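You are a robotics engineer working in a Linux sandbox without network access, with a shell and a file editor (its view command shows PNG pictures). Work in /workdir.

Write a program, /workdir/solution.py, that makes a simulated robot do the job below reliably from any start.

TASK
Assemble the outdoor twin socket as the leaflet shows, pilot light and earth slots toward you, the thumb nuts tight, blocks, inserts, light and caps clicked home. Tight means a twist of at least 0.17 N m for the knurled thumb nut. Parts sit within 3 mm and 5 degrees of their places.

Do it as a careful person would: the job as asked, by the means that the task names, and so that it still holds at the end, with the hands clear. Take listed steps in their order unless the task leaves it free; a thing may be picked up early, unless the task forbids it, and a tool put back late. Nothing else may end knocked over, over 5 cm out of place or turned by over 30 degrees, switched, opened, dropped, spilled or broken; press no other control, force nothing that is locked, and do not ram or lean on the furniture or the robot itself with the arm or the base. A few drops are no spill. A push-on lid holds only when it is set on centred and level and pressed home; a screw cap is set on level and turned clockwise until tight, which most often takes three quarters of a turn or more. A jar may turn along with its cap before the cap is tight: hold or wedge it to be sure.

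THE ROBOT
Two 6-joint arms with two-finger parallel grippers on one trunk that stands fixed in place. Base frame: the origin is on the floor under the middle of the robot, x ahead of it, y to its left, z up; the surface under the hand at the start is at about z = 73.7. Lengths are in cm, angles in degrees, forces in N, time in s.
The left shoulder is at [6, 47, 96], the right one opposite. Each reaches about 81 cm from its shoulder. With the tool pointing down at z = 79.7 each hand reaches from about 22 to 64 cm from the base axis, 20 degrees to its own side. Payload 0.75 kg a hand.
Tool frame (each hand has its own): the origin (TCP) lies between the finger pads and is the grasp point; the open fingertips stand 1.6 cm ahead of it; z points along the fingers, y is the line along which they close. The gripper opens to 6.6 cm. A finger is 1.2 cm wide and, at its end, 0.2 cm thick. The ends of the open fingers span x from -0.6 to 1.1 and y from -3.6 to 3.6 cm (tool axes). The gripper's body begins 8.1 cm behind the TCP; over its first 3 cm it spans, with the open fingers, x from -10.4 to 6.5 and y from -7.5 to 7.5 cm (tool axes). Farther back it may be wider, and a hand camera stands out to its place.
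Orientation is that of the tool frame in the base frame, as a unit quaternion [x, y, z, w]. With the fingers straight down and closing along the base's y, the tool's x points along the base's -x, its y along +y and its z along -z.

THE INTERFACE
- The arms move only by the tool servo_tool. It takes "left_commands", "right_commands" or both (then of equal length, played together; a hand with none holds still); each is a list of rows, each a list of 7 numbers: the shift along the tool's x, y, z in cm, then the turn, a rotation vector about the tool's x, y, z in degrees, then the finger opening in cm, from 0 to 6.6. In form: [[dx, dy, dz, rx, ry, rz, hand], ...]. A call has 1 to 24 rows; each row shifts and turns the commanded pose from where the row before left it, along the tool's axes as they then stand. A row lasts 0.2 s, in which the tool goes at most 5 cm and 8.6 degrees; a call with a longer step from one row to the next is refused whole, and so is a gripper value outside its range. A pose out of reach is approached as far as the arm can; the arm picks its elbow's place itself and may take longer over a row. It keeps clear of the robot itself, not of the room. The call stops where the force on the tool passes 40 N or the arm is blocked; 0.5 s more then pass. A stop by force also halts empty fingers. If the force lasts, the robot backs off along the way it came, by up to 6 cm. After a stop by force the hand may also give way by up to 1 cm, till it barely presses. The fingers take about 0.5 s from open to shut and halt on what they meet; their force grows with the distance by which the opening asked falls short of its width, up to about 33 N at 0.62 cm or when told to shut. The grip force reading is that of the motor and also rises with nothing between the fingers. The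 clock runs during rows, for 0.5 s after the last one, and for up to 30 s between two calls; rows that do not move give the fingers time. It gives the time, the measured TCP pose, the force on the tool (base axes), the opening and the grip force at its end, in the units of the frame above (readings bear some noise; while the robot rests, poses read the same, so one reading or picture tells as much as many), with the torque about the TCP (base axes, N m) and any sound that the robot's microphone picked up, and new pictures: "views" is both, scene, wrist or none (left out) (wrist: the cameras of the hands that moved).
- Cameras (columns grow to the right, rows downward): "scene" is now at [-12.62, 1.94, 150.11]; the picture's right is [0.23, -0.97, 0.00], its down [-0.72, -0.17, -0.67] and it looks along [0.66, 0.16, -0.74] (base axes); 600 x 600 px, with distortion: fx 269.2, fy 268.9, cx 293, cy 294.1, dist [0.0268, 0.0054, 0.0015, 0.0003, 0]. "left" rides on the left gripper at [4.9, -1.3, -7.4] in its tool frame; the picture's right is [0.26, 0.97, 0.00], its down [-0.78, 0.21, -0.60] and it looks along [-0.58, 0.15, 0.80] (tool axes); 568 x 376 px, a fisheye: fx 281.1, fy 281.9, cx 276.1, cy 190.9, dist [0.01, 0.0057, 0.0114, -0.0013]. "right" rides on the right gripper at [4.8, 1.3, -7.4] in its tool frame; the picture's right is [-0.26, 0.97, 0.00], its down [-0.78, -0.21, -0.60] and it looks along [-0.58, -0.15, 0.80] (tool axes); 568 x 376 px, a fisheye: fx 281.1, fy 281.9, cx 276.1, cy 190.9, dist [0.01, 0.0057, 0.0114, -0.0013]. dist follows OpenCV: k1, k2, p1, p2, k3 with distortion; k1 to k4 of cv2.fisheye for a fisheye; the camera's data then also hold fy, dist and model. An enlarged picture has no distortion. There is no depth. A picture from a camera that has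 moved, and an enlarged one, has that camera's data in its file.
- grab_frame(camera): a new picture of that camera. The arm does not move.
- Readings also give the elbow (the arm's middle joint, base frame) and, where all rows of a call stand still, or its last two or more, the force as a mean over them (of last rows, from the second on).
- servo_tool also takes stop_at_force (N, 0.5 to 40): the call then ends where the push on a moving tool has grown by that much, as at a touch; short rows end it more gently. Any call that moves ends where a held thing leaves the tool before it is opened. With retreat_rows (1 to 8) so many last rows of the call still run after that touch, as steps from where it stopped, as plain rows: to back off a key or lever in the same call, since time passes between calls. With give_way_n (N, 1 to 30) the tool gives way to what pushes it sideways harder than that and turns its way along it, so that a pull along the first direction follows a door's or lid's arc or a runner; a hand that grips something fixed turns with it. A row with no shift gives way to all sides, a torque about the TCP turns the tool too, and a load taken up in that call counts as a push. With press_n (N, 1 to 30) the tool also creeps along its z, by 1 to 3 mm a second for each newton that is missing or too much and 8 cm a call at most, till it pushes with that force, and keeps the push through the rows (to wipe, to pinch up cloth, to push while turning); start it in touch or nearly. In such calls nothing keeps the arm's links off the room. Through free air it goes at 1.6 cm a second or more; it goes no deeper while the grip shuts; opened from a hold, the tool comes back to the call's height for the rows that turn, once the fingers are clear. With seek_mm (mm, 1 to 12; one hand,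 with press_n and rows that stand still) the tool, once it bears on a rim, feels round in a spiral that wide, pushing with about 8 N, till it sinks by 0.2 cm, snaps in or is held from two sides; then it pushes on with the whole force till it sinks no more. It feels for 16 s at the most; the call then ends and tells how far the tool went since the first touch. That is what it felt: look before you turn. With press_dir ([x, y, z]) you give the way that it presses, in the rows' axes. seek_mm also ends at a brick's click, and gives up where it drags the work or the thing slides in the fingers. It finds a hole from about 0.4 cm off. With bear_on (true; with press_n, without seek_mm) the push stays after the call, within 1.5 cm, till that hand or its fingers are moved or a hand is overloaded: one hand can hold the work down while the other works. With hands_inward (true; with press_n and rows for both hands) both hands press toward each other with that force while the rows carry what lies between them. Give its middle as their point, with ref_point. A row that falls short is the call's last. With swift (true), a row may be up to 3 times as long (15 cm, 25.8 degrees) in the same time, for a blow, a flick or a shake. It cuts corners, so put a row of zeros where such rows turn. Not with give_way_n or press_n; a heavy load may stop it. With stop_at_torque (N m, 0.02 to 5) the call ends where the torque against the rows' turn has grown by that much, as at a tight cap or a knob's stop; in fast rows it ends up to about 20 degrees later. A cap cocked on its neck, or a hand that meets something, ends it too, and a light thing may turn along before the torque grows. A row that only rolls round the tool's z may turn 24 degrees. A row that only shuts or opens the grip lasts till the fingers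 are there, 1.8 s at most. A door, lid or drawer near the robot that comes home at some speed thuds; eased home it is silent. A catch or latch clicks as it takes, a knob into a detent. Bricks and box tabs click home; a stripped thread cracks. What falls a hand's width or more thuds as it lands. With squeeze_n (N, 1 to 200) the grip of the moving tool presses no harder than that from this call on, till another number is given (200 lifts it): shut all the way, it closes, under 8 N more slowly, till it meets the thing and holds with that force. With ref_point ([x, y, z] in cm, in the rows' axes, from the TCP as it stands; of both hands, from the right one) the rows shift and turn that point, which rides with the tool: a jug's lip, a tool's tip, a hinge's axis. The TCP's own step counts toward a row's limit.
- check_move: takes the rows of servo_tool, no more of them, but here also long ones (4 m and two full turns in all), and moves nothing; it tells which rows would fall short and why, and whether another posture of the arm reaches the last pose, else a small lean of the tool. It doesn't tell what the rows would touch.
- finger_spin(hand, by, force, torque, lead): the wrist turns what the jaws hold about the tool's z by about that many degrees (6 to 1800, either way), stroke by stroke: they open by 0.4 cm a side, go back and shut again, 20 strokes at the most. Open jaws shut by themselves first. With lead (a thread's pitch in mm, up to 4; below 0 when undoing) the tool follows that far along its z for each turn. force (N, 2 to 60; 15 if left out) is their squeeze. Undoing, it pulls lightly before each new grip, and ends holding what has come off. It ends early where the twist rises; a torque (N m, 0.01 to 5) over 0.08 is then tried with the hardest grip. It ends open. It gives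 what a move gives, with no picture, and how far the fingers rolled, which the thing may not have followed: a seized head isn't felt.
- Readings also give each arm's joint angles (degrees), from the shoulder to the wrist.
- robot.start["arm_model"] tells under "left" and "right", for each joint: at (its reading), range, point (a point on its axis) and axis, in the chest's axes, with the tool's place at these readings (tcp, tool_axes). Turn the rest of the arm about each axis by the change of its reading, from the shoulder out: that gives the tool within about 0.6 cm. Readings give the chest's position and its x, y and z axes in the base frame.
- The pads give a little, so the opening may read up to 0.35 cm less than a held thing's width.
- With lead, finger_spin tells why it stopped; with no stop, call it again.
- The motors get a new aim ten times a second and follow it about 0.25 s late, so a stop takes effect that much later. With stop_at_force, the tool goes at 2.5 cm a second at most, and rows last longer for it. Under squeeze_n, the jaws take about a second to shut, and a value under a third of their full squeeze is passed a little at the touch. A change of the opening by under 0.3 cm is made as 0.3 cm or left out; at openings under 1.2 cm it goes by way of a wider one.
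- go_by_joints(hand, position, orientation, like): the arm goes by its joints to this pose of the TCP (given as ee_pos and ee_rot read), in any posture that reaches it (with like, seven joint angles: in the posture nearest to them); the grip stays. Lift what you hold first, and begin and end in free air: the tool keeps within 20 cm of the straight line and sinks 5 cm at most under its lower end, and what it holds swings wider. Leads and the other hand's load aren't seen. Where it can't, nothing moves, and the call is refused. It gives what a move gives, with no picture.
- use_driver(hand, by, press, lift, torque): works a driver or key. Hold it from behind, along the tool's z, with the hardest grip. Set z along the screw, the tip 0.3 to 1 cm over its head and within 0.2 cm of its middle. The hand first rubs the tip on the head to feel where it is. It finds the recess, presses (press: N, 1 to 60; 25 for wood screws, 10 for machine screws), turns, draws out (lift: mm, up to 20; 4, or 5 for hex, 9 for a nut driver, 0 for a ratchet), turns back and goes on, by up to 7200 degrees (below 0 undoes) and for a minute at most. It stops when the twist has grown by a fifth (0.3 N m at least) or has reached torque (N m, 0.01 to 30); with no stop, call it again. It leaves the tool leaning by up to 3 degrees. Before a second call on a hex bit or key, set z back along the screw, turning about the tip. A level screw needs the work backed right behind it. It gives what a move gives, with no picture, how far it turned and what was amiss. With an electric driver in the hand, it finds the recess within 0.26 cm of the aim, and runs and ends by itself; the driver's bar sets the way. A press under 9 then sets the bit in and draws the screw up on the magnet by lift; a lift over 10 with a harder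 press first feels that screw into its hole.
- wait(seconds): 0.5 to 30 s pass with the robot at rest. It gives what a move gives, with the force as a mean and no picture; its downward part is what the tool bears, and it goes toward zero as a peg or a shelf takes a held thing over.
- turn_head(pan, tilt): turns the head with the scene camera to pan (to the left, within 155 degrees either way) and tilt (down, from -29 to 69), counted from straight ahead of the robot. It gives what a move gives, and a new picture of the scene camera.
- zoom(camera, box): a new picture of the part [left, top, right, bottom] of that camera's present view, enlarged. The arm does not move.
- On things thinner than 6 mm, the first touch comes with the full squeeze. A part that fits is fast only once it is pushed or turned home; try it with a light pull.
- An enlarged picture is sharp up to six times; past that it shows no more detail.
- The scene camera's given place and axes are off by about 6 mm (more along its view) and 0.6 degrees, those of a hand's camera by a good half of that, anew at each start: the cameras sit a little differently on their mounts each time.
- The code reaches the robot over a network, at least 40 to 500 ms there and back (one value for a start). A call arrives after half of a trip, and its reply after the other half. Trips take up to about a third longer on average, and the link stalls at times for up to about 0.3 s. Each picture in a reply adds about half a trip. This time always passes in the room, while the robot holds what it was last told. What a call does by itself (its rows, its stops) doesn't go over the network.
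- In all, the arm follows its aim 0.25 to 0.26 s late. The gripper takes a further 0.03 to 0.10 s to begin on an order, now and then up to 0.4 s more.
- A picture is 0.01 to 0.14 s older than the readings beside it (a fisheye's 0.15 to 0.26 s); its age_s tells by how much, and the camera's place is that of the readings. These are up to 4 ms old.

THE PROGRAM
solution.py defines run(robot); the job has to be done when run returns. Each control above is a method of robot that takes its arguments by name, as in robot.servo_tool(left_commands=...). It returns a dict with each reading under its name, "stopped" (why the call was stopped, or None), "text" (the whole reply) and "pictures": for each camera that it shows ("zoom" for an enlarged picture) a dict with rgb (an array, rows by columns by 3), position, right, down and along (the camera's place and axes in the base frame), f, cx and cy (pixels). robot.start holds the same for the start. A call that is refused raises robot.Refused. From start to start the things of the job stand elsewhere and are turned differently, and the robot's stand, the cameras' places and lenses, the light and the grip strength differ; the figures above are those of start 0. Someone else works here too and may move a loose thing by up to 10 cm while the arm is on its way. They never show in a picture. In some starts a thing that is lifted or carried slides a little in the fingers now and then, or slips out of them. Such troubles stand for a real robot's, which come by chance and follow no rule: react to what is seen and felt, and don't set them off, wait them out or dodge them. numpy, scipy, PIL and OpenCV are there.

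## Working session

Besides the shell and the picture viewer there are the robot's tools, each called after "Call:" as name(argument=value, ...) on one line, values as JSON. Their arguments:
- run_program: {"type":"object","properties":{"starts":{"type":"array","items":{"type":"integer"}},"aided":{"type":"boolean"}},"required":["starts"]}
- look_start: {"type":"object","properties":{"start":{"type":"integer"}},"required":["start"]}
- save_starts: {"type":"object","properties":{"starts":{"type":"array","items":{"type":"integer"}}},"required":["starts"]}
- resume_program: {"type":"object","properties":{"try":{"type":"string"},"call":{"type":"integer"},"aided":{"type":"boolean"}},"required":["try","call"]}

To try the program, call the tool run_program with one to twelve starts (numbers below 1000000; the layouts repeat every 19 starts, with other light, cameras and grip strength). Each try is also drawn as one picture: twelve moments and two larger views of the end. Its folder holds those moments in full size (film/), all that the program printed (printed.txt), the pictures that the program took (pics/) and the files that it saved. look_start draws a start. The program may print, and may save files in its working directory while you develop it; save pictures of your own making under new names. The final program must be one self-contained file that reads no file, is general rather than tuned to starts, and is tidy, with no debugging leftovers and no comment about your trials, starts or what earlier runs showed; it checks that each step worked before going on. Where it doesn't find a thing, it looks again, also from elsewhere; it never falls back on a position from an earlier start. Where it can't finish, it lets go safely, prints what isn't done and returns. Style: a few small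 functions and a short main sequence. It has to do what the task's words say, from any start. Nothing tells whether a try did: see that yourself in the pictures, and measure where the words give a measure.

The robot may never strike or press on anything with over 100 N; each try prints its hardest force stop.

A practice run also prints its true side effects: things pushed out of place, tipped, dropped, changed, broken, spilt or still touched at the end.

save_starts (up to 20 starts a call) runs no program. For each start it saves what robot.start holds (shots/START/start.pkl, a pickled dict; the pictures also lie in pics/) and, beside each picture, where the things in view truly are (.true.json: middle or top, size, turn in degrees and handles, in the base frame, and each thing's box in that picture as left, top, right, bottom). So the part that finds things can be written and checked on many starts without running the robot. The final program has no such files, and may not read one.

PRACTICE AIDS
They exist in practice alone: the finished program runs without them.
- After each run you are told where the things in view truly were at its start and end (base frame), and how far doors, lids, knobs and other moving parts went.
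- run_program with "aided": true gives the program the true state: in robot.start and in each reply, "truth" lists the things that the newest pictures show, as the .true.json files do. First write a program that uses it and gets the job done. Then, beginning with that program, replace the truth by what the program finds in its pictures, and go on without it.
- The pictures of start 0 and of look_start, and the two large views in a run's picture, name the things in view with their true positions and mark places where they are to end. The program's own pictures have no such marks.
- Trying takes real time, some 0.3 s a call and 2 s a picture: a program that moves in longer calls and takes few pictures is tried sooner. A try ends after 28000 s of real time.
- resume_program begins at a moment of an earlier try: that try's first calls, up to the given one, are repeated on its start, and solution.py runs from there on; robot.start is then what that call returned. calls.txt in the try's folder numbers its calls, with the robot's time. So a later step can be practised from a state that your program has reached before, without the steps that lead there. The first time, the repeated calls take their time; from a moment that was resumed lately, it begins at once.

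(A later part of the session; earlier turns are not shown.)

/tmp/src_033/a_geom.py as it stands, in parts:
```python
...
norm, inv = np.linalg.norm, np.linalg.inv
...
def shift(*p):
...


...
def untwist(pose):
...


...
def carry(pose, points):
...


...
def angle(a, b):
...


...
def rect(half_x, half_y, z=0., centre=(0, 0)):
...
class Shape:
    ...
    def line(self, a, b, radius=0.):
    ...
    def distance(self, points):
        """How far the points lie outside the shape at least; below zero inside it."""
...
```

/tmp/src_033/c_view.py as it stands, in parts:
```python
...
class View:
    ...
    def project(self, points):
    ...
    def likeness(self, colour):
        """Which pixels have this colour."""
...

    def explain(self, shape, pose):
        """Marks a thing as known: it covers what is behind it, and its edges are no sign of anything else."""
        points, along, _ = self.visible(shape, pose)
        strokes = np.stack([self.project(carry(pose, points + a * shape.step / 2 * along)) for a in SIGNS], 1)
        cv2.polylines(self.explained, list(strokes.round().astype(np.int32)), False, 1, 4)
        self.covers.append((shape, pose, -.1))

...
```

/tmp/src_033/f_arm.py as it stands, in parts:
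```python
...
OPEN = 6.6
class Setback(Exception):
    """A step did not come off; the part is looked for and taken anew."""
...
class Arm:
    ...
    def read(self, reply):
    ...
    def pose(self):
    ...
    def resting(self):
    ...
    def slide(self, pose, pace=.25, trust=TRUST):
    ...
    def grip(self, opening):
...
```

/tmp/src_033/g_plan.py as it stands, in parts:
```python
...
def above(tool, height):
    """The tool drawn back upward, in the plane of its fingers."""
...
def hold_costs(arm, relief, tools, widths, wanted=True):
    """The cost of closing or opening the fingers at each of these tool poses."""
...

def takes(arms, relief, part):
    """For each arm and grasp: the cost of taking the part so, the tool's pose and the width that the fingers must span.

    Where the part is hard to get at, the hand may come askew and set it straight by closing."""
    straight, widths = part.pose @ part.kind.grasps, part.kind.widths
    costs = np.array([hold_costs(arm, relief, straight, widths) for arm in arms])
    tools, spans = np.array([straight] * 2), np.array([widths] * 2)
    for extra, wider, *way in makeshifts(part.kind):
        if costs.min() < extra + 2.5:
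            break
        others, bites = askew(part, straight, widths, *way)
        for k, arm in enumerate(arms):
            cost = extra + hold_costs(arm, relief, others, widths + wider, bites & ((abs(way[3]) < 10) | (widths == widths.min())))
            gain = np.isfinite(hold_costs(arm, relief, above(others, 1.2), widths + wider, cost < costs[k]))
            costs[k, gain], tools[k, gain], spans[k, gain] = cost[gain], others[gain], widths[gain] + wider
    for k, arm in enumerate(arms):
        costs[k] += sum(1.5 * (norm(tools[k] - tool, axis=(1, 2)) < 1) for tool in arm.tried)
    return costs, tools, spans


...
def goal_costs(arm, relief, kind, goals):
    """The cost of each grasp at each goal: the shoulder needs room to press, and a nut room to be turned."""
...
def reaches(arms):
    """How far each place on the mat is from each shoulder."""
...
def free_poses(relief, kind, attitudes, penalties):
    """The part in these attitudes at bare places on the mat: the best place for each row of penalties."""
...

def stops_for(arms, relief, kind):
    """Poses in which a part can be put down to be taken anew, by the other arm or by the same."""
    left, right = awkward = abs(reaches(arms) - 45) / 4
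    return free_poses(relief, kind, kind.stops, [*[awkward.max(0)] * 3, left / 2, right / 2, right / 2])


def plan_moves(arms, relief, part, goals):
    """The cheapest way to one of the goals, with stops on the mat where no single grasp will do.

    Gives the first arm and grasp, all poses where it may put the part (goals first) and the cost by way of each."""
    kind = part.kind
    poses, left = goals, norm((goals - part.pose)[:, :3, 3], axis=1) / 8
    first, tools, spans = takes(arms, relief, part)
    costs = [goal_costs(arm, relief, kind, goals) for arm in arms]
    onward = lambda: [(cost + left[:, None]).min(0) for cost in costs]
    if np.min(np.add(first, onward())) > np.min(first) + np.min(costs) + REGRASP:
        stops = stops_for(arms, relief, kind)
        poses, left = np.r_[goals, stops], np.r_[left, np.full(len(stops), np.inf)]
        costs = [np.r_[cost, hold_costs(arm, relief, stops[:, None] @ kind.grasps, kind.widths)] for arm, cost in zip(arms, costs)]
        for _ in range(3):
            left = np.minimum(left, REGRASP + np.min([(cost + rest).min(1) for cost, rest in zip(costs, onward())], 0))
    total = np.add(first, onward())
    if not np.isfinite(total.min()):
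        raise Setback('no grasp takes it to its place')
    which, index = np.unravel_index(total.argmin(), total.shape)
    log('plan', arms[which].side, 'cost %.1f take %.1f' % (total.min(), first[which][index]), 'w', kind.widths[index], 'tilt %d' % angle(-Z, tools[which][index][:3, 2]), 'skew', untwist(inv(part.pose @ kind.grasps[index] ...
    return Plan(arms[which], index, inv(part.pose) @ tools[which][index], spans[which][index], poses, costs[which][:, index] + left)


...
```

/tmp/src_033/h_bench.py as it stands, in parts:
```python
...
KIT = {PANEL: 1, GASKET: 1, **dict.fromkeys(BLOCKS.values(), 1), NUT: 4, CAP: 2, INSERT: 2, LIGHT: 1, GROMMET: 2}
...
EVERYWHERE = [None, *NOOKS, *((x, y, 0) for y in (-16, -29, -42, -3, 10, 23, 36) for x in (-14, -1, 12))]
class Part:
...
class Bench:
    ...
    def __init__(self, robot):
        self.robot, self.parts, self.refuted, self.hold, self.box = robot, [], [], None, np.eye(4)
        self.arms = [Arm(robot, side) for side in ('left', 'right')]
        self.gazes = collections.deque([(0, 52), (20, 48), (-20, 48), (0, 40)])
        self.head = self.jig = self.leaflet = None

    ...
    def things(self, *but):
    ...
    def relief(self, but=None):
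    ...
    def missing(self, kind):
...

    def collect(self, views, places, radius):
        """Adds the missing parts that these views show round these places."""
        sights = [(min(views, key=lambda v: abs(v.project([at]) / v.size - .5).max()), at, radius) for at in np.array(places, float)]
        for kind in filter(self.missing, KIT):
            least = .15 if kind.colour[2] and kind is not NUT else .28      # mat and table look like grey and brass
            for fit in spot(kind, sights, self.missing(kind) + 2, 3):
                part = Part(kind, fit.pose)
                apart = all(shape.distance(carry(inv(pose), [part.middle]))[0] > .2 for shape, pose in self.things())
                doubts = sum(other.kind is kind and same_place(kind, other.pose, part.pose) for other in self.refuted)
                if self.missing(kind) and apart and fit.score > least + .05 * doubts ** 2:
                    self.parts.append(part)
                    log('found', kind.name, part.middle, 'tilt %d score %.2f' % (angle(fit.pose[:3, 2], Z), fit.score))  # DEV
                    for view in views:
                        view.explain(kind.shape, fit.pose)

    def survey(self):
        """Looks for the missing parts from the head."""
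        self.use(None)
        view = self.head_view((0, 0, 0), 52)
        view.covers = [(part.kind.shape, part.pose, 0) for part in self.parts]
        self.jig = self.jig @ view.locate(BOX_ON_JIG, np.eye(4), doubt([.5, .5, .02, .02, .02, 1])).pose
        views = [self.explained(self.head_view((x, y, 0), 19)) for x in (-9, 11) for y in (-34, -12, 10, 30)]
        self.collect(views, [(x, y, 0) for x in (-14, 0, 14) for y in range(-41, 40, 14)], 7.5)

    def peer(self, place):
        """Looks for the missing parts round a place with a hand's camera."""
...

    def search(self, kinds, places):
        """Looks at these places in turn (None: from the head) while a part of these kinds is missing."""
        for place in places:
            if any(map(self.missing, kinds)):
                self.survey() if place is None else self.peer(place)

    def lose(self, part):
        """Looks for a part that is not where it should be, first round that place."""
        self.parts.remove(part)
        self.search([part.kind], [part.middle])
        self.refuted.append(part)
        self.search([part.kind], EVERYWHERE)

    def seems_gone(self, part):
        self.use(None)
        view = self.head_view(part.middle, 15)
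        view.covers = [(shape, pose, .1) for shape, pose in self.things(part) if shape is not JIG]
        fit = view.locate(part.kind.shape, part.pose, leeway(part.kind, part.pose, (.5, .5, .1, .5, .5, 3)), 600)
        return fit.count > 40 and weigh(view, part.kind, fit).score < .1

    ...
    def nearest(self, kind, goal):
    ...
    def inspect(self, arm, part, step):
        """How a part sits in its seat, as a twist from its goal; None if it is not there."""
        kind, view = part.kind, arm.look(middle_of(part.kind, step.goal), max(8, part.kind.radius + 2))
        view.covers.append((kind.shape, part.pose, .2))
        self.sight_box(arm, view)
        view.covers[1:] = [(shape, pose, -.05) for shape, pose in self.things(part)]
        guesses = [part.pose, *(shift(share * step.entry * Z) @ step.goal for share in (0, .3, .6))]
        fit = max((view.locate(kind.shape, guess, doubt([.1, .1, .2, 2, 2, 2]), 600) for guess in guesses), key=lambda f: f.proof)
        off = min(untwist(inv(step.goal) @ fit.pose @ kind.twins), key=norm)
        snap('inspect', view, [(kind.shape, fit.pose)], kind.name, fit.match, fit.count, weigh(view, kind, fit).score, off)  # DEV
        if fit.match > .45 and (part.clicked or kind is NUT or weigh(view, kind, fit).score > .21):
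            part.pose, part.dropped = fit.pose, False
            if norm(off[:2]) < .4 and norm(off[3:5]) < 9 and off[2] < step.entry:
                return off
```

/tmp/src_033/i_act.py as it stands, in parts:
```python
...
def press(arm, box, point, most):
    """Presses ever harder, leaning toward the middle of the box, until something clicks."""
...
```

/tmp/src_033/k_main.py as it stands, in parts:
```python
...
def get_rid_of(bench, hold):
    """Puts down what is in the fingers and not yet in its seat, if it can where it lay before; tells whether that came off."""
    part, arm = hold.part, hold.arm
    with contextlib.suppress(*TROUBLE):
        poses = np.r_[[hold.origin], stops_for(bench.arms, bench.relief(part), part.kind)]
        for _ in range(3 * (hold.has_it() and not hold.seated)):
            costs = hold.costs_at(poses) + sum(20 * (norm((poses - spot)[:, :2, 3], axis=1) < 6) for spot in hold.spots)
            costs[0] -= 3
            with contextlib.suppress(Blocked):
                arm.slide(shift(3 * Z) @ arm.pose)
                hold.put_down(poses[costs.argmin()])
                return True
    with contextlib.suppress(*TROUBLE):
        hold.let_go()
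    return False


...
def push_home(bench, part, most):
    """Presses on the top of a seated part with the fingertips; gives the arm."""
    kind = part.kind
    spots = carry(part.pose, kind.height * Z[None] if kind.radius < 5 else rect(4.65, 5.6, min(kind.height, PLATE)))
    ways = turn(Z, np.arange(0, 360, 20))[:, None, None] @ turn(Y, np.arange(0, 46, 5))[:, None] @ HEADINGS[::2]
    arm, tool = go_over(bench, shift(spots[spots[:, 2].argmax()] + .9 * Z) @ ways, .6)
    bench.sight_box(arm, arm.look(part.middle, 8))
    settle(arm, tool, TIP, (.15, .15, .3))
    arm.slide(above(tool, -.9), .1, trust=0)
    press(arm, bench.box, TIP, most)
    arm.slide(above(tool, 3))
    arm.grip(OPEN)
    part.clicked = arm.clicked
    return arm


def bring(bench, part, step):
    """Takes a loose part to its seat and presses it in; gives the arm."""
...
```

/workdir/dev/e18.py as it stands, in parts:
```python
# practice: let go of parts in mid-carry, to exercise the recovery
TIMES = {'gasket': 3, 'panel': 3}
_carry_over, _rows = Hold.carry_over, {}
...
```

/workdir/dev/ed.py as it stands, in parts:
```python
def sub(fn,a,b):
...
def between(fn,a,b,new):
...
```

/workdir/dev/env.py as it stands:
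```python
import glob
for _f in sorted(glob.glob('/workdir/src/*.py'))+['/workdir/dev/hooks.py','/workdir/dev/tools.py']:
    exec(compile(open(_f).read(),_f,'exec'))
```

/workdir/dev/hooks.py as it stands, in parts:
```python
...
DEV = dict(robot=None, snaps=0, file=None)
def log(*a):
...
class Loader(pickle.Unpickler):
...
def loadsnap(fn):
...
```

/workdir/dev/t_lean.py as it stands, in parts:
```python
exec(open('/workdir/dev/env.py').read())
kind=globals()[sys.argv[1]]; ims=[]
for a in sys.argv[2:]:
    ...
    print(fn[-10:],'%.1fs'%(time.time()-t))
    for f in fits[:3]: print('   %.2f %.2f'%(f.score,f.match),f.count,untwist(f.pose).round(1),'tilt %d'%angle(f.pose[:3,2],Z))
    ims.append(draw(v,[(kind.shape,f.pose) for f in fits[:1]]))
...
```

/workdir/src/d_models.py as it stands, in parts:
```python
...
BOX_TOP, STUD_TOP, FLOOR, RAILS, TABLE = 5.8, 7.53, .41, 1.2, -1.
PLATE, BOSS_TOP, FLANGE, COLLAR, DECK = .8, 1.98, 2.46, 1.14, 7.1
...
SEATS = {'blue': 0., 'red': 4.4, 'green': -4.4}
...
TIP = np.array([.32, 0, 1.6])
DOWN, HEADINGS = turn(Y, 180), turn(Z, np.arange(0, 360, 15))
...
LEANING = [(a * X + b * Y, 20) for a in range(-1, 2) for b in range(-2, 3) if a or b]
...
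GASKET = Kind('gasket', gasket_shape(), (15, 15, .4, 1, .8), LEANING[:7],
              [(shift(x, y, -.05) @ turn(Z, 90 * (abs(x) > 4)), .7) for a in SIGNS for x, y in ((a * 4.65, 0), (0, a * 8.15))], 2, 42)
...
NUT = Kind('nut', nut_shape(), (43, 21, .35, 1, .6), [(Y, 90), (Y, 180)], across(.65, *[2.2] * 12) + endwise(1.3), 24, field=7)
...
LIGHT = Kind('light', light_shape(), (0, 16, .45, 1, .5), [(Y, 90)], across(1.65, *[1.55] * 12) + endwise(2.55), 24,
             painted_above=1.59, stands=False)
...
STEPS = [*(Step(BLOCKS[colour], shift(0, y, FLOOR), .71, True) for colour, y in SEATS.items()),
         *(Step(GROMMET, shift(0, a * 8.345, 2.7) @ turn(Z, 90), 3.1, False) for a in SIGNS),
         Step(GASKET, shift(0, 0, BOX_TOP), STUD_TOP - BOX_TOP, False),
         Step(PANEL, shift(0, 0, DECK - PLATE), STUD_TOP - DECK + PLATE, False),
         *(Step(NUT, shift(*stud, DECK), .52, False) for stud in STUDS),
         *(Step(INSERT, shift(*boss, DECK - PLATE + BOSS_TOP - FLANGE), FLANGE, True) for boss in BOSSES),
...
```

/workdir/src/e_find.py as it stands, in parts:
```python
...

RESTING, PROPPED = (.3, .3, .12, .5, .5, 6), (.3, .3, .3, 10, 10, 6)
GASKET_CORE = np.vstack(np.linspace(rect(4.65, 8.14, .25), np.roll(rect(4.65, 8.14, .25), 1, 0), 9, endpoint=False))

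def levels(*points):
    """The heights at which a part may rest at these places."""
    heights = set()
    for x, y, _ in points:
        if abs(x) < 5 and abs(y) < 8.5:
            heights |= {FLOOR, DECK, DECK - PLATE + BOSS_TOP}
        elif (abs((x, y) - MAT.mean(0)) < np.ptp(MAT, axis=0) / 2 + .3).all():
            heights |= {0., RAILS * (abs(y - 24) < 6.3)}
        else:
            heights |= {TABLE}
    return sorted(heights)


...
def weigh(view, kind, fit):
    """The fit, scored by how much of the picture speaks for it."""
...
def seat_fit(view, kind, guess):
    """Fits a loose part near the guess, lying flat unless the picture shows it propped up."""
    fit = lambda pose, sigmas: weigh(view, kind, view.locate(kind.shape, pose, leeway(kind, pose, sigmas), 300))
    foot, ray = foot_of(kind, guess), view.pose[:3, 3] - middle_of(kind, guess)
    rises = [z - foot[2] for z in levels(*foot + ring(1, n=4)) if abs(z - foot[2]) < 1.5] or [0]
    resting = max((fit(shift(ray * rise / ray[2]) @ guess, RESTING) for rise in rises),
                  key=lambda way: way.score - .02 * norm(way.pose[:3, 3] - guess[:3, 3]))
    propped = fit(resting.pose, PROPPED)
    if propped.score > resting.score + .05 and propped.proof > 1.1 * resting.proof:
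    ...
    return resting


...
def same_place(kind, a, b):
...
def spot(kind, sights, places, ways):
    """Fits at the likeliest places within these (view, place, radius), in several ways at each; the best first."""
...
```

View /tmp/m.png

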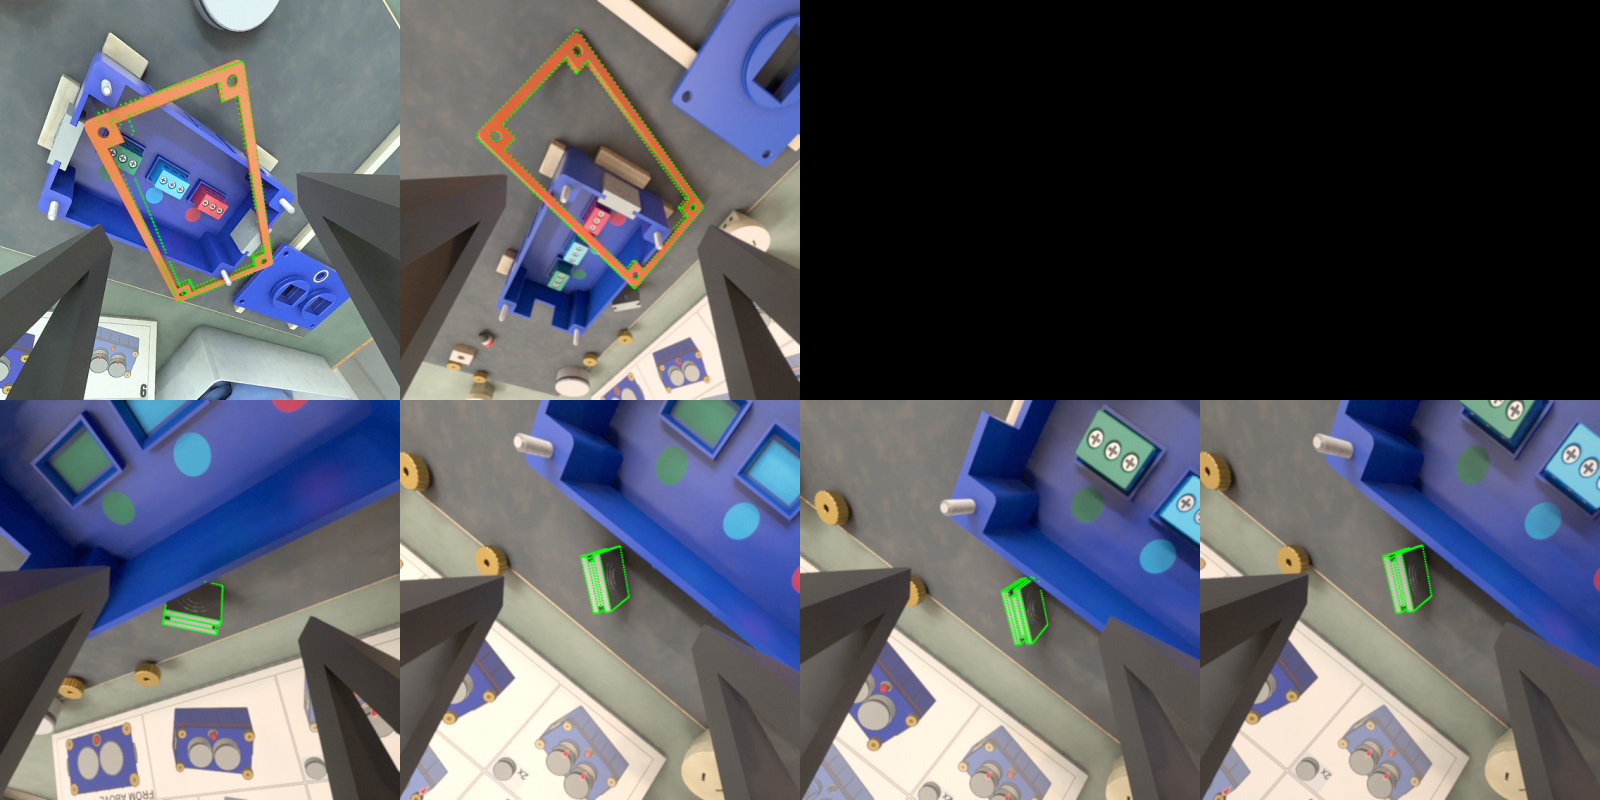

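```bash
cd /workdir && python - <<'E'
exec(open('dev/ed.py').read())
f='src/e_find.py'
sub(f,"heights |= {FLOOR, DECK, DECK - PLATE + BOSS_TOP}","heights |= {FLOOR, BOX_TOP, DECK, DECK - PLATE + BOSS_TOP}")
sub(f,"RESTING, PROPPED = (.3, .3, .12, .5, .5, 6), (.3, .3, .3, 10, 10, 6)\n","")
sub(f,"    resting = max((fit(shift(ray * rise / ray[2]) @ guess, RESTING) for rise in rises),","    play = max(.3, kind.radius / 14)\n    resting = max((fit(shift(ray * rise / ray[2]) @ guess, (play, play, .12, .5, .5, 6)) for rise in rises),")
sub(f,"fit(resting.pose, PROPPED)","fit(resting.pose, (play, play, play, 10, 10, 6))")
f='src/h_bench.py'
between(f,"    def collect(self","    def survey(self",'''    def admit(self, part):
        """Adds a part that has been sighted, if such a one is missing and nothing else stands there."""
        apart = all(shape.distance(carry(inv(pose), [part.middle]))[0] > .2 for shape, pose in self.things())
        if self.missing(part.kind) and (apart or part.kind is GASKET):
            self.parts.append(part)
        return part in self.parts

    def collect(self, views, places, radius):
        """Adds the missing parts that these views show round these places, and notes what they only hint at."""
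        sights = [(min(views, key=lambda v: abs(v.project([at]) / v.size - .5).max()), at, radius) for at in np.array(places, float)]
        for kind in filter(self.missing, KIT):
            least = .15 if kind.colour[2] and kind is not NUT else .28      # mat and table look like grey and brass
            for fit in spot(kind, sights, self.missing(kind) + 2, 3):
                part = Part(kind, fit.pose)
                doubts = sum(other.kind is kind and same_place(kind, other.pose, part.pose) for other in self.refuted)
                self.hints[part] = fit.score - .05 * doubts ** 2
                if self.hints[part] > least and self.admit(part):
                    log('found', kind.name, part.middle, 'tilt %d score %.2f' % (angle(fit.pose[:3, 2], Z), fit.score))  # DEV
                    for view in views:
                        view.explain(kind.shape, fit.pose)

''')
between(f,"    def search(self","    def seems_gone",'''    def search(self, kinds, places):
        """Looks at these places in turn (None: from the head) while a part of these kinds is missing; then goes by the best hints."""
        self.hints.clear()
        for place in places:
            if any(map(self.missing, kinds)):
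                self.survey() if place is None else self.peer(place)
        for part in sorted(self.hints, key=self.hints.get, reverse=True):
            if part.kind in kinds and self.hints[part] > .12:
                if self.missing(part.kind) and part not in self.parts: log('HINT', part.kind.name, part.middle, self.hints[part])  # DEV
                self.admit(part)

    def lose(self, part):
        """Looks for a part that is not where it should be, first round that place."""
        self.parts.remove(part)
        self.peer(part.middle)
        self.refuted.append(part)
        self.search([part.kind], EVERYWHERE)

''')
sub(f,"self.robot, self.parts, self.refuted, self.hold, self.box = robot, [], [], None, np.eye(4)","self.robot, self.parts, self.refuted, self.hints, self.hold, self.box = robot, [], [], {}, None, np.eye(4)")
f='src/g_plan.py'
sub(f,"def takes(arms, relief, part):","def takes(arms, relief, part, useful=True):")
sub(f,"costs = np.array([hold_costs(arm, relief, straight, widths) for arm in arms])\n    tools, spans","costs = np.array([hold_costs(arm, relief, straight, widths) for arm in arms])\n    tools, spans")
sub(f,"        if costs.min() < extra + 2.5:","        if costs.min(where=useful, initial=np.inf) < extra + 2.5:")
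sub(f,'''    first, tools, spans = takes(arms, relief, part)
    costs = [goal_costs(arm, relief, kind, goals) for arm in arms]
''','''    costs = [goal_costs(arm, relief, kind, goals) for arm in arms]
    first, tools, spans = takes(arms, relief, part, np.isfinite(costs).any(1) | (kind.radius < 5))
''')
E
python dev/t_lean.py GASKET runs/034_start139/snaps/151@-.11,1.02,0 runs/034_start137/snaps/206@-1,7.7,0 runs/033_start132/snaps/111@4.9,-1.8,7 runs/034_start137/snaps/220@-1,-3,0
cat > dev/t_take.py <<'E'
exec(open('/workdir/dev/env.py').read())
def state(run,call):
    fn=max((f for f in glob.glob('/workdir/runs/%s/state/*.pkl'%run) if int(f.split('/')[-1][:-4])<=call),key=lambda f:int(f.split('/')[-1][:-4]))
    return Loader(open(fn,'rb')).load()[0]
def case(a):
    run,n=a.split(':'); line=[l for l in open('/workdir/runs/%s/log.txt'%run) if '#%s_'%n in l][0]
    b=state(run,int(line[1:].split()[0])); v,items=loadsnap(glob.glob('/workdir/runs/%s/snaps/%s_*.pkl'%(run,n))[0])
    step=STEPS[b.step]; part=b.nearest(step.kind,step.goal); part.pose=items[0][1]; return b,step,part
if __name__=='__main__':
  for a in sys.argv[1:]:
    b,step,part=case(a); t=time.time(); print(a,part.kind.name,untwist(part.pose).round(1))
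    try: plan_moves(b.arms,b.relief(part),part,step.goal@part.kind.twins)
    except Setback as e: print('  ',e,takes(b.arms,b.relief(part),part)[0].min(1))
    print('  %.1fs'%(time.time()-t))
E
python dev/t_take.py 034_start140:128 034_start138:161 034_start138:085
```

```text
/snaps/151 3.0s
   0.43 0.76 406 [ -0.3   1.7   5.8  -0.   -0.  141.4] tilt 0
   0.11 0.71 83 [ -5.7   8.6  11.6 -49.5 -10.8 -96.5] tilt 44
   0.02 0.30 225 [  -6.4   -0.    12.7    9.1   33.2 -118.9] tilt 28
/snaps/206 4.0s
   0.43 0.79 464 [  -1.3    8.9    3.5  -31.4  -27.1 -106.7] tilt 35
   0.41 0.80 464 [  -1.3    8.9    3.5  -31.3  -27.2 -106.7] tilt 35
   0.29 0.64 438 [ -1.5   8.6   2.6 -21.8  19.3  67.9] tilt 27
/snaps/111 2.5s
   0.31 0.90 208 [ -2.6   2.5   7.4  49.1  50.  -75.9] tilt 64
   0.27 0.85 254 [ -2.5   5.7   3.7 -25.1  20.6  90.8] tilt 29
   -0.01 0.31 224 [ -3.6   2.1   4.1  42.7 -35.1  81.6] tilt 50
/snaps/220 2.3s
   -0.03 0.31 302 [  -4.5    1.3   11.7  -33.     3.8 -102.4] tilt 28
   -0.06 0.42 429 [-0.7  1.   8.3  0.   0.4 -0.1] tilt 0
   -0.07 0.23 459 [  2.    3.    5.  -16.3  23.  -17.6] tilt 28
034_start140:128 gasket [-4.7 17.9  1.5  0.2 -4.7 -0. ]
 plan left cost 7.9 take 4.2 w 0.70 tilt 4 skew [-0.  0. -0.] [ -25.   40.   82.   -3.   56. -113.]
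  0.1s
034_start138:161 gasket [ -0.2   9.7   4.6 -31.9  16.   71.1]
 plan left cost 8.5 take 5.6 w 0.70 tilt 22 skew [-7.  4.  8.] [-24.  49.  66. -28.  69.  15.]
  0.1s
034_start138:085 red block [-4.1  4.   1.8 65.5 68.8 73.1]
   no grasp takes it to its place [8.163   inf]
  1.1s
```

```bash
cd /workdir && python - <<'E'
exec(open('dev/ed.py').read())
f='src/g_plan.py'
between(f,"def stops_for","def plan_moves",'''def stops_for(arms, relief, part):
    """Poses in which a part can be put down to be taken anew, by the other arm or by the same; from the box, also as it lies."""
    kind, attitudes = part.kind, part.kind.stops
    if part.at_box:
        as_it_lies = min(np.concatenate(kind.attitudes[:, None] @ kind.twins), key=lambda way: norm((way - part.pose)[2, :3]))
        attitudes = np.r_[attitudes, HEADINGS[::2] @ as_it_lies]
    left, right = awkward = abs(reaches(arms) - 45) / 4
    return free_poses(relief, kind, attitudes, [*[awkward.max(0)] * 3, left / 2, right / 2, right / 2])


''')
sub(f,"stops = stops_for(arms, relief, kind)","stops = stops_for(arms, relief, part)")
sub('src/k_main.py',"stops_for(bench.arms, bench.relief(part), part.kind)","stops_for(bench.arms, bench.relief(part), part)")
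E
python dev/t_take.py 034_start138:085
sel(){ awk -F'[][ ]' -v a=$2 -v b=$3 '$2>=a && $2<=b' runs/$1/log.txt | grep -v 'settle\|_box\|limp' | cut -c1-130 | head -${4:-14}; echo; }; sel 034_start137 444 640 48;  sel 034_start139 80 96 14;  sel 034_start139 345 360 10; sel 034_start139 509 545 10
```

```text
034_start138:085 red block [-4.1  4.   1.8 65.5 68.8 73.1]
 plan left cost 20.4 take 8.3 w 1.60 tilt 8 skew [-1. -0.  9.] [-41.  61.  41.  -9.  84. -34.]
  1.0s
[444 820] GONE green block [-5.7   1.21  9.62] True
[447 833] found green block [-0.22 -3.97  1.3 ] tilt 106 score 0.19
[447 833]    #105_peer [-5.7   1.21  9.62]
[451 841]    #107_inspect green block 0.65 224 0.25 [ 0.2   0.34 -0.38 -2.57 -0.24  0.09]
[452 841]    #109_inspect green block 0.65 226 0.25 [ 0.2   0.38 -0.35 -1.72 -0.37  0.05]
[452 841] SETBACK it is not in its seat 
[473 868]    #111_inspect green block 0.63 230 0.24 [ 0.18  0.38 -0.42 -1.73  0.78 -0.11]
[475 871]    #112_examine green block tilt 170 [0.29 0.93 0.21 0.64 0.21 0.6 ]
[475 871] SETBACK no grasp takes it to its place 
[496 898]    #114_inspect green block 0.65 223 0.25 [ 0.18  0.3  -0.45 -2.96  0.74  0.07]
[497 898]    #116_inspect green block 0.66 224 0.25 [ 0.19  0.33 -0.44 -2.4   0.6   0.01]
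[497 898] go over [0.7  1.14]
[505 915]    push 6 [-0.22 -3.55  1.19] [ 0.3 -1.4  1.5] 0.54
[506 917]    push 11 [-0.19 -3.53  1.14] [ 1.8 -1.8 17.7] 0.54
[507 919]    push 16 [-0.18 -3.54  1.12] [ 2.1 -1.7 23.5] 0.54
[508 920]    push 21 [-0.17 -3.54  1.1 ] [ 0.1 -0.4 31.1] 0.54
[509 922]    push 23.50 [-0.16 -3.55  1.09] [-0.5  1.  35.3] 0.54
[510 923]    eased [-0.19 -3.53  1.17] [ 0.8 -0.4 10. ] [0.24 0.14 0.  ]
[513 928]    #119_inspect green block 0.44 287 -0.05 [-0.32  0.41 -0.08 -3.79 -4.44  0.01]
[513 928] SETBACK it is not in its seat 
[535 955]    #121_inspect green block 0.64 222 0.24 [ 0.19  0.35 -0.43 -2.15  0.79 -0.04]
[536 955]    #123_inspect green block 0.65 226 0.25 [ 0.18  0.35 -0.41 -1.97  0.84 -0.06]
[536 955] go over [0.7  1.14]
[543 970]    push 6 [-0.18 -3.54  1.15] [ 1.3 -0.3  6.9] 0.64
[544 972]    push 11 [-0.16 -3.55  1.11] [-1.   1.  16.9] 0.64
[545 974]    push 16 [-0.16 -3.55  1.1 ] [-3.9  3.2 22.1] 0.64
[546 975]    push 21 [-0.16 -3.55  1.14] [-2.7  1.8 26.9] 0.64
[547 977]    push 23.50 [-0.16 -3.56  1.13] [-0.5  1.  28.6] 0.64
[548 978]    push 26.00 [-0.15 -3.56  1.12] [-0.5  1.4 31.6] 0.64
[549 980]    push 28.50 [-0.15 -3.56  1.12] [-0.3 -0.6 34. ] 0.64
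[550 982]    eased [-0.2  -3.54  1.19] [-2.7  2.5  7.4] [ 0.1   0.   -0.01]
[553 986]    #126_inspect green block 0.44 285 -0.05 [-0.32  0.41 -0.06 -4.01 -4.23 -0.39]
[553 986] SETBACK it is not in its seat 
[575 1013]    #128_inspect green block 0.64 228 0.25 [ 0.18  0.37 -0.4  -1.91  1.09 -0.08]
[577 1016]    #129_examine green block tilt 179 [0.35 0.88 0.28 0.71 0.26 0.6 ]
[577 1016] SETBACK no grasp takes it to its place 
[598 1043]    #131_inspect green block 0.93 138 0.33 [  0.23   0.55   2.14 173.65  -0.26  -1.96]
[600 1046]    #132_examine green block tilt 173 [0.32 0.88 0.25 0.56 0.09 0.43]
[600 1046] SETBACK no grasp takes it to its place 
[621 1073]    #134_inspect green block 0.91 102 0.28 [  0.23   0.57   2.22 173.61  -0.24  -2.06]
[623 1076]    #135_examine green block tilt 90 [0.3  0.8  0.27 0.84 0.23 0.72]
[627 1084]    #136_examine green block tilt 156 [0.24 0.83 0.24 0.24 0.18 0.2 ]
[630 1090]    #137_examine green block tilt 155 [0.19 0.29 0.14 0.34 0.07 0.11]
[633 1096] found green block [-7.01  3.2   1.14] tilt 0 score 0.33
[633 1096]    #138_peer [-0.13 -4.57  0.96]
[633 1096] SETBACK it is not where it was 

[82 181]    #031_examine grommet tilt 0 [0.44 0.96 0.22 0.57 0.21 0.54]
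[82 181] plan right cost 10.6 take 6.3 w 1.10 tilt 36 skew [-11.  -0. -15.] [ 44.  63.  47. -23.  37.  35.]
[86 191]    #032_pick 0.93 192 [-0.09  0.26 -0.36  0.4   0.16  0.05]
[94 200] SETBACK the hand does not get there

[359 559] GONE green block [  3.74 -30.92   3.5 ] True

[509 772]    #108_inspect grommet 0.89 127 0.35 [ 0.04 -0.01  0.05  0.12 -0.05 -0.27]
[509 772] STEP 3 grommet True
[509 772] CHECKPOINT 4 grommet cpu 153
[514 786]    #109_examine grommet tilt 85 [0.27 0.58 0.23 0.55 0.22 0.56]
[516 791]    #110_examine grommet tilt 88 [0.42 0.5  0.38 0.52 0.3  0.42]
[518 796]    #111_examine grommet tilt 94 [0.37 0.29 0.37 0.22 0.27 0.24]
[518 796] plan right cost 27.9 take 19.7 w 3.20 tilt 58 skew [ 4. -0. -6.] [ 52.  42. 112. -36.  77. 165.]
[521 804]    #112_pick 0.21 130 [ 0.18  0.3   0.66  0.14  0.   -0.01]
[521 804] SETBACK it is not where it was 
[537 815] GONE grommet [-16.9  -34.15   0.15] False
```

```bash
cd /workdir; S=runs/034_start137/snaps; python dev/mont.py $S/105_*.jpg $S/107_*.jpg $S/112_*.jpg $S/131_*.jpg $S/138_*.jpg runs/034_start139/snaps/109_*.jpg runs/034_start139/snaps/110_*.jpg runs/034_start139/snaps/112_*.jpg -c 4 -s 400
cat runs/03[23]*/log.txt | grep _inspect | sed -E 's/.*_inspect //; s/ block/block/; s/[][]/ /g' | awk '$2>.45{k=$1; n[k]++; if($7<lo[k])lo[k]=$7; if(!(k in m)||$2<m[k])m[k]=$2; if(!(k in s)||$4<s[k])s[k]=$4} END{for(k in n)print k,n[k],"minz",lo[k],"minmatch",m[k],"minscore",s[k]}'
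```

```text
light 16 minz -0.04 minmatch 0.75 minscore 0.37
insert 36 minz -0.01 minmatch 0.85 minscore 0.22
cap 32 minz -0.11 minmatch 0.60 minscore 0.24
nut 891 minz -0.28 minmatch 0.60 minscore 0.10
redblock 18 minz -0.18 minmatch 0.64 minscore 0.26
gasket 19 minz -0.12 minmatch 0.46 minscore 0.19
panel 20 minz -0.01 minmatch 0.61 minscore 0.30
grommet 36 minz  minmatch 0.78 minscore 0.27
blueblock 18 minz -0.15 minmatch 0.70 minscore 0.14
greenblock 18 minz -0.24 minmatch 0.63 minscore 0.34
```

View /tmp/m.png

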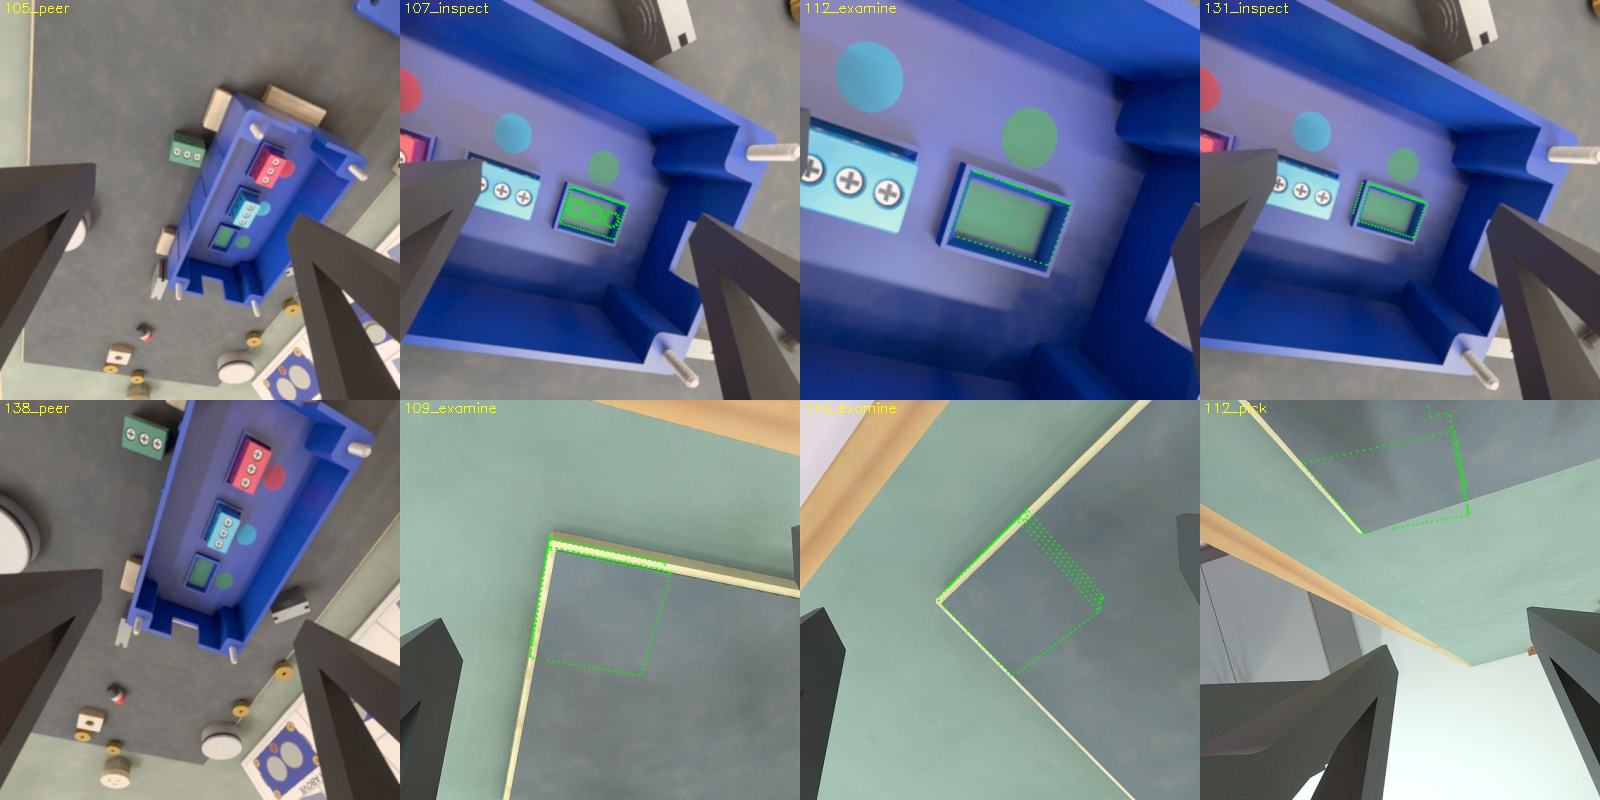

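```bash
cd /workdir && cat runs/02[4-9]*/log.txt runs/03*/log.txt | grep '\] found ' | sed -E 's/ block/block/' | awk '{c=substr($1,2)+0; w=(c<=20)?"head":"later"; print $4, w, $NF}' | sort -k1,2 -k3n | awk '{k=$1" "$2; n[k]++; if(n[k]<=7)s[k]=s[k]" "$3; v[k,n[k]]=$3} END{for(k in n)print k,n[k],"lowest",s[k],"median",v[k,int((n[k]+1)/2)]}' | sort
sed -i "s/kind=globals()\[sys.argv\[1\]\]/kind=eval(sys.argv[1])/" dev/t_lean.py; sed -i 's/fits\[:3\]/fits[:int(os.environ.get("N",3))]/' dev/t_lean.py; N=9 python dev/t_lean.py "BLOCKS['green']" runs/034_start137/snaps/105@-5.7,1.21,9; grep 'found grommet' runs/034_start139/log.txt
```

```text
blueblock head 49 lowest  0.29 0.29 0.30 0.30 0.30 0.30 0.31 median 0.36
blueblock later 9 lowest  0.29 0.30 0.31 0.31 0.31 0.33 0.38 median 0.31
cap head 98 lowest  0.38 0.38 0.39 0.39 0.40 0.41 0.41 median 0.49
cap later 12 lowest  0.36 0.45 0.46 0.46 0.47 0.48 0.49 median 0.48
gasket head 49 lowest  0.48 0.48 0.48 0.48 0.49 0.49 0.49 median 0.50
gasket later 15 lowest  0.18 0.21 0.28 0.32 0.33 0.34 0.36 median 0.38
greenblock head 49 lowest  0.32 0.35 0.35 0.35 0.35 0.36 0.36 median 0.44
greenblock later 14 lowest  0.19 0.31 0.33 0.35 0.35 0.43 0.44 median 0.44
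grommet head 79 lowest  0.28 0.28 0.28 0.29 0.29 0.29 0.30 median 0.39
grommet later 37 lowest  0.28 0.28 0.30 0.30 0.30 0.30 0.33 median 0.36
insert head 93 lowest  0.40 0.41 0.41 0.41 0.41 0.42 0.42 median 0.51
insert later 19 lowest  0.40 0.40 0.44 0.45 0.47 0.47 0.48 median 0.48
light head 49 lowest  0.18 0.20 0.22 0.23 0.23 0.23 0.23 median 0.34
light later 9 lowest  0.15 0.26 0.26 0.27 0.32 0.33 0.42 median 0.32
nut head 193 lowest  0.16 0.35 0.37 0.40 0.41 0.41 0.41 median 0.49
nut later 41 lowest  0.15 0.29 0.30 0.31 0.31 0.34 0.36 median 0.48
panel head 49 lowest  0.39 0.39 0.40 0.40 0.40 0.40 0.41 median 0.42
panel later 6 lowest  0.35 0.41 0.43 0.43 0.44 0.45 median 0.43
redblock head 49 lowest  0.28 0.28 0.29 0.30 0.30 0.31 0.31 median 0.37
redblock later 12 lowest  0.20 0.21 0.26 0.27 0.30 0.32 0.33 median 0.32
/snaps/105 2.4s
   0.15 0.66 294 [-7.   3.3 -0.   0.2 -0.2 94.8] tilt 0
   0.14 0.62 120 [   0.9   -4.     1.6  134.8  -22.9 -100.6] tilt 106
   0.10 0.65 99 [ -0.7  -3.3   2.7   2.4 171.8  -9.3] tilt 169
   0.09 0.62 219 [  -7.     3.2    2.4 -132.3  121.7    0.2] tilt 179
   0.05 0.49 114 [ -0.6  -4.2   1.7 -11.6 123.2 118.1] tilt 92
   -0.01 0.36 283 [  -8.2    4.2    9.5    5.4 -125.1 -124.8] tilt 90
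   -0.03 0.37 212 [ -8.3   5.2  10.6  -7.4 179.8  -0. ] tilt 179
   -0.05 0.30 281 [  -6.9    4.7    7.8  125.2    5.4 -125.3] tilt 89
   -0.09 0.48 295 [ -6.8   1.8   0.9 -73.2  66.6  73.2] tilt 89
[18 9] found grommet [11.79 -1.41  1.5 ] tilt 0 score 0.39
[79 174] found grommet [-17.72 -34.39   0.56] tilt 89 score 0.30
[484 736] found grommet [-12.34   6.95   1.58] tilt 0 score 0.46
[567 876] found grommet [ -5.65 -21.59   1.62] tilt 179 score 0.28
[601 919] found grommet [ -2.08 -16.3    1.34] tilt 1 score 0.30
```

```bash
cd /workdir && python - <<'E'
exec(open('dev/ed.py').read())
f='src/h_bench.py'
sub(f,'''        for kind in filter(self.missing, KIT):
            least = .15 if kind.colour[2] and kind is not NUT else .28      # mat and table look like grey and brass
''','''        for view, step in itertools.product(views, STEPS[:len(SEATS)]):
            view.disregard(step.kind.colour, carry(step.goal, rect(.8, 1.3)))      # an empty seat has its block's colour
        for kind in filter(self.missing, KIT):
''')
sub(f,"if self.hints[part] > least and self.admit(part):","if self.hints[part] > (.17 if kind is LIGHT else .27) and self.admit(part):")
sub(f,"(part.clicked or kind is NUT or weigh(view, kind, fit).score > .21):","(part.clicked or kind is NUT or weigh(view, kind, fit).score > .21 and off[2] > -.3):")
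sub('src/c_view.py',"    def explain(self",'''    def disregard(self, colour, corners):
        cv2.fillConvexPoly(self.likeness(colour).view(np.uint8), self.project(corners).round().astype(np.int32), 0)

    def explain(self''')
f='src/k_main.py'
sub(f,'''    press(arm, bench.box, TIP, most)
    arm.slide(above(tool, 3))
    arm.grip(OPEN)
''','''    press(arm, bench.box, TIP, most)
    empty_seat = carry(arm.pose, [TIP])[0, 2] < 2
    arm.slide(above(tool, 3))
    arm.grip(OPEN)
    if empty_seat:
        bench.lose(part)
        raise Setback('it is not in its seat')
''')
f='dev/e18.py'
sub(f,"TIMES = {'gasket': 3, 'panel': 3}","TIMES = {'gasket': 1, 'panel': 1, 'red block': 0, 'blue block': 0, 'grommet': 0}")
E
dev/build.sh 16 dev/e18.py
cat > dev/dsum.sh <<'E'
for r in runs/$1*; do n=${r#runs/}; printf "== $n"; dev/lg.sh $n 'PRACTICE|SETBACK|HINT|SHOVED|Trace|Error|STEP.*False|FAILED' 'SETBACK the held thing left' | cut -c1-150 | sed 's/PRACTICE DROP/DROP/; s/SETBACK/  /' | awk '{k=$0; sub(/^\[[0-9 ]*\] /,"",k); if(k==p){c++}else{if(c)printf " (+%d)",c; printf "\n%s",$0; c=0}; p=k} END{print ""}'; done
E
chmod +x dev/dsum.sh
```

```text
(no output)
```

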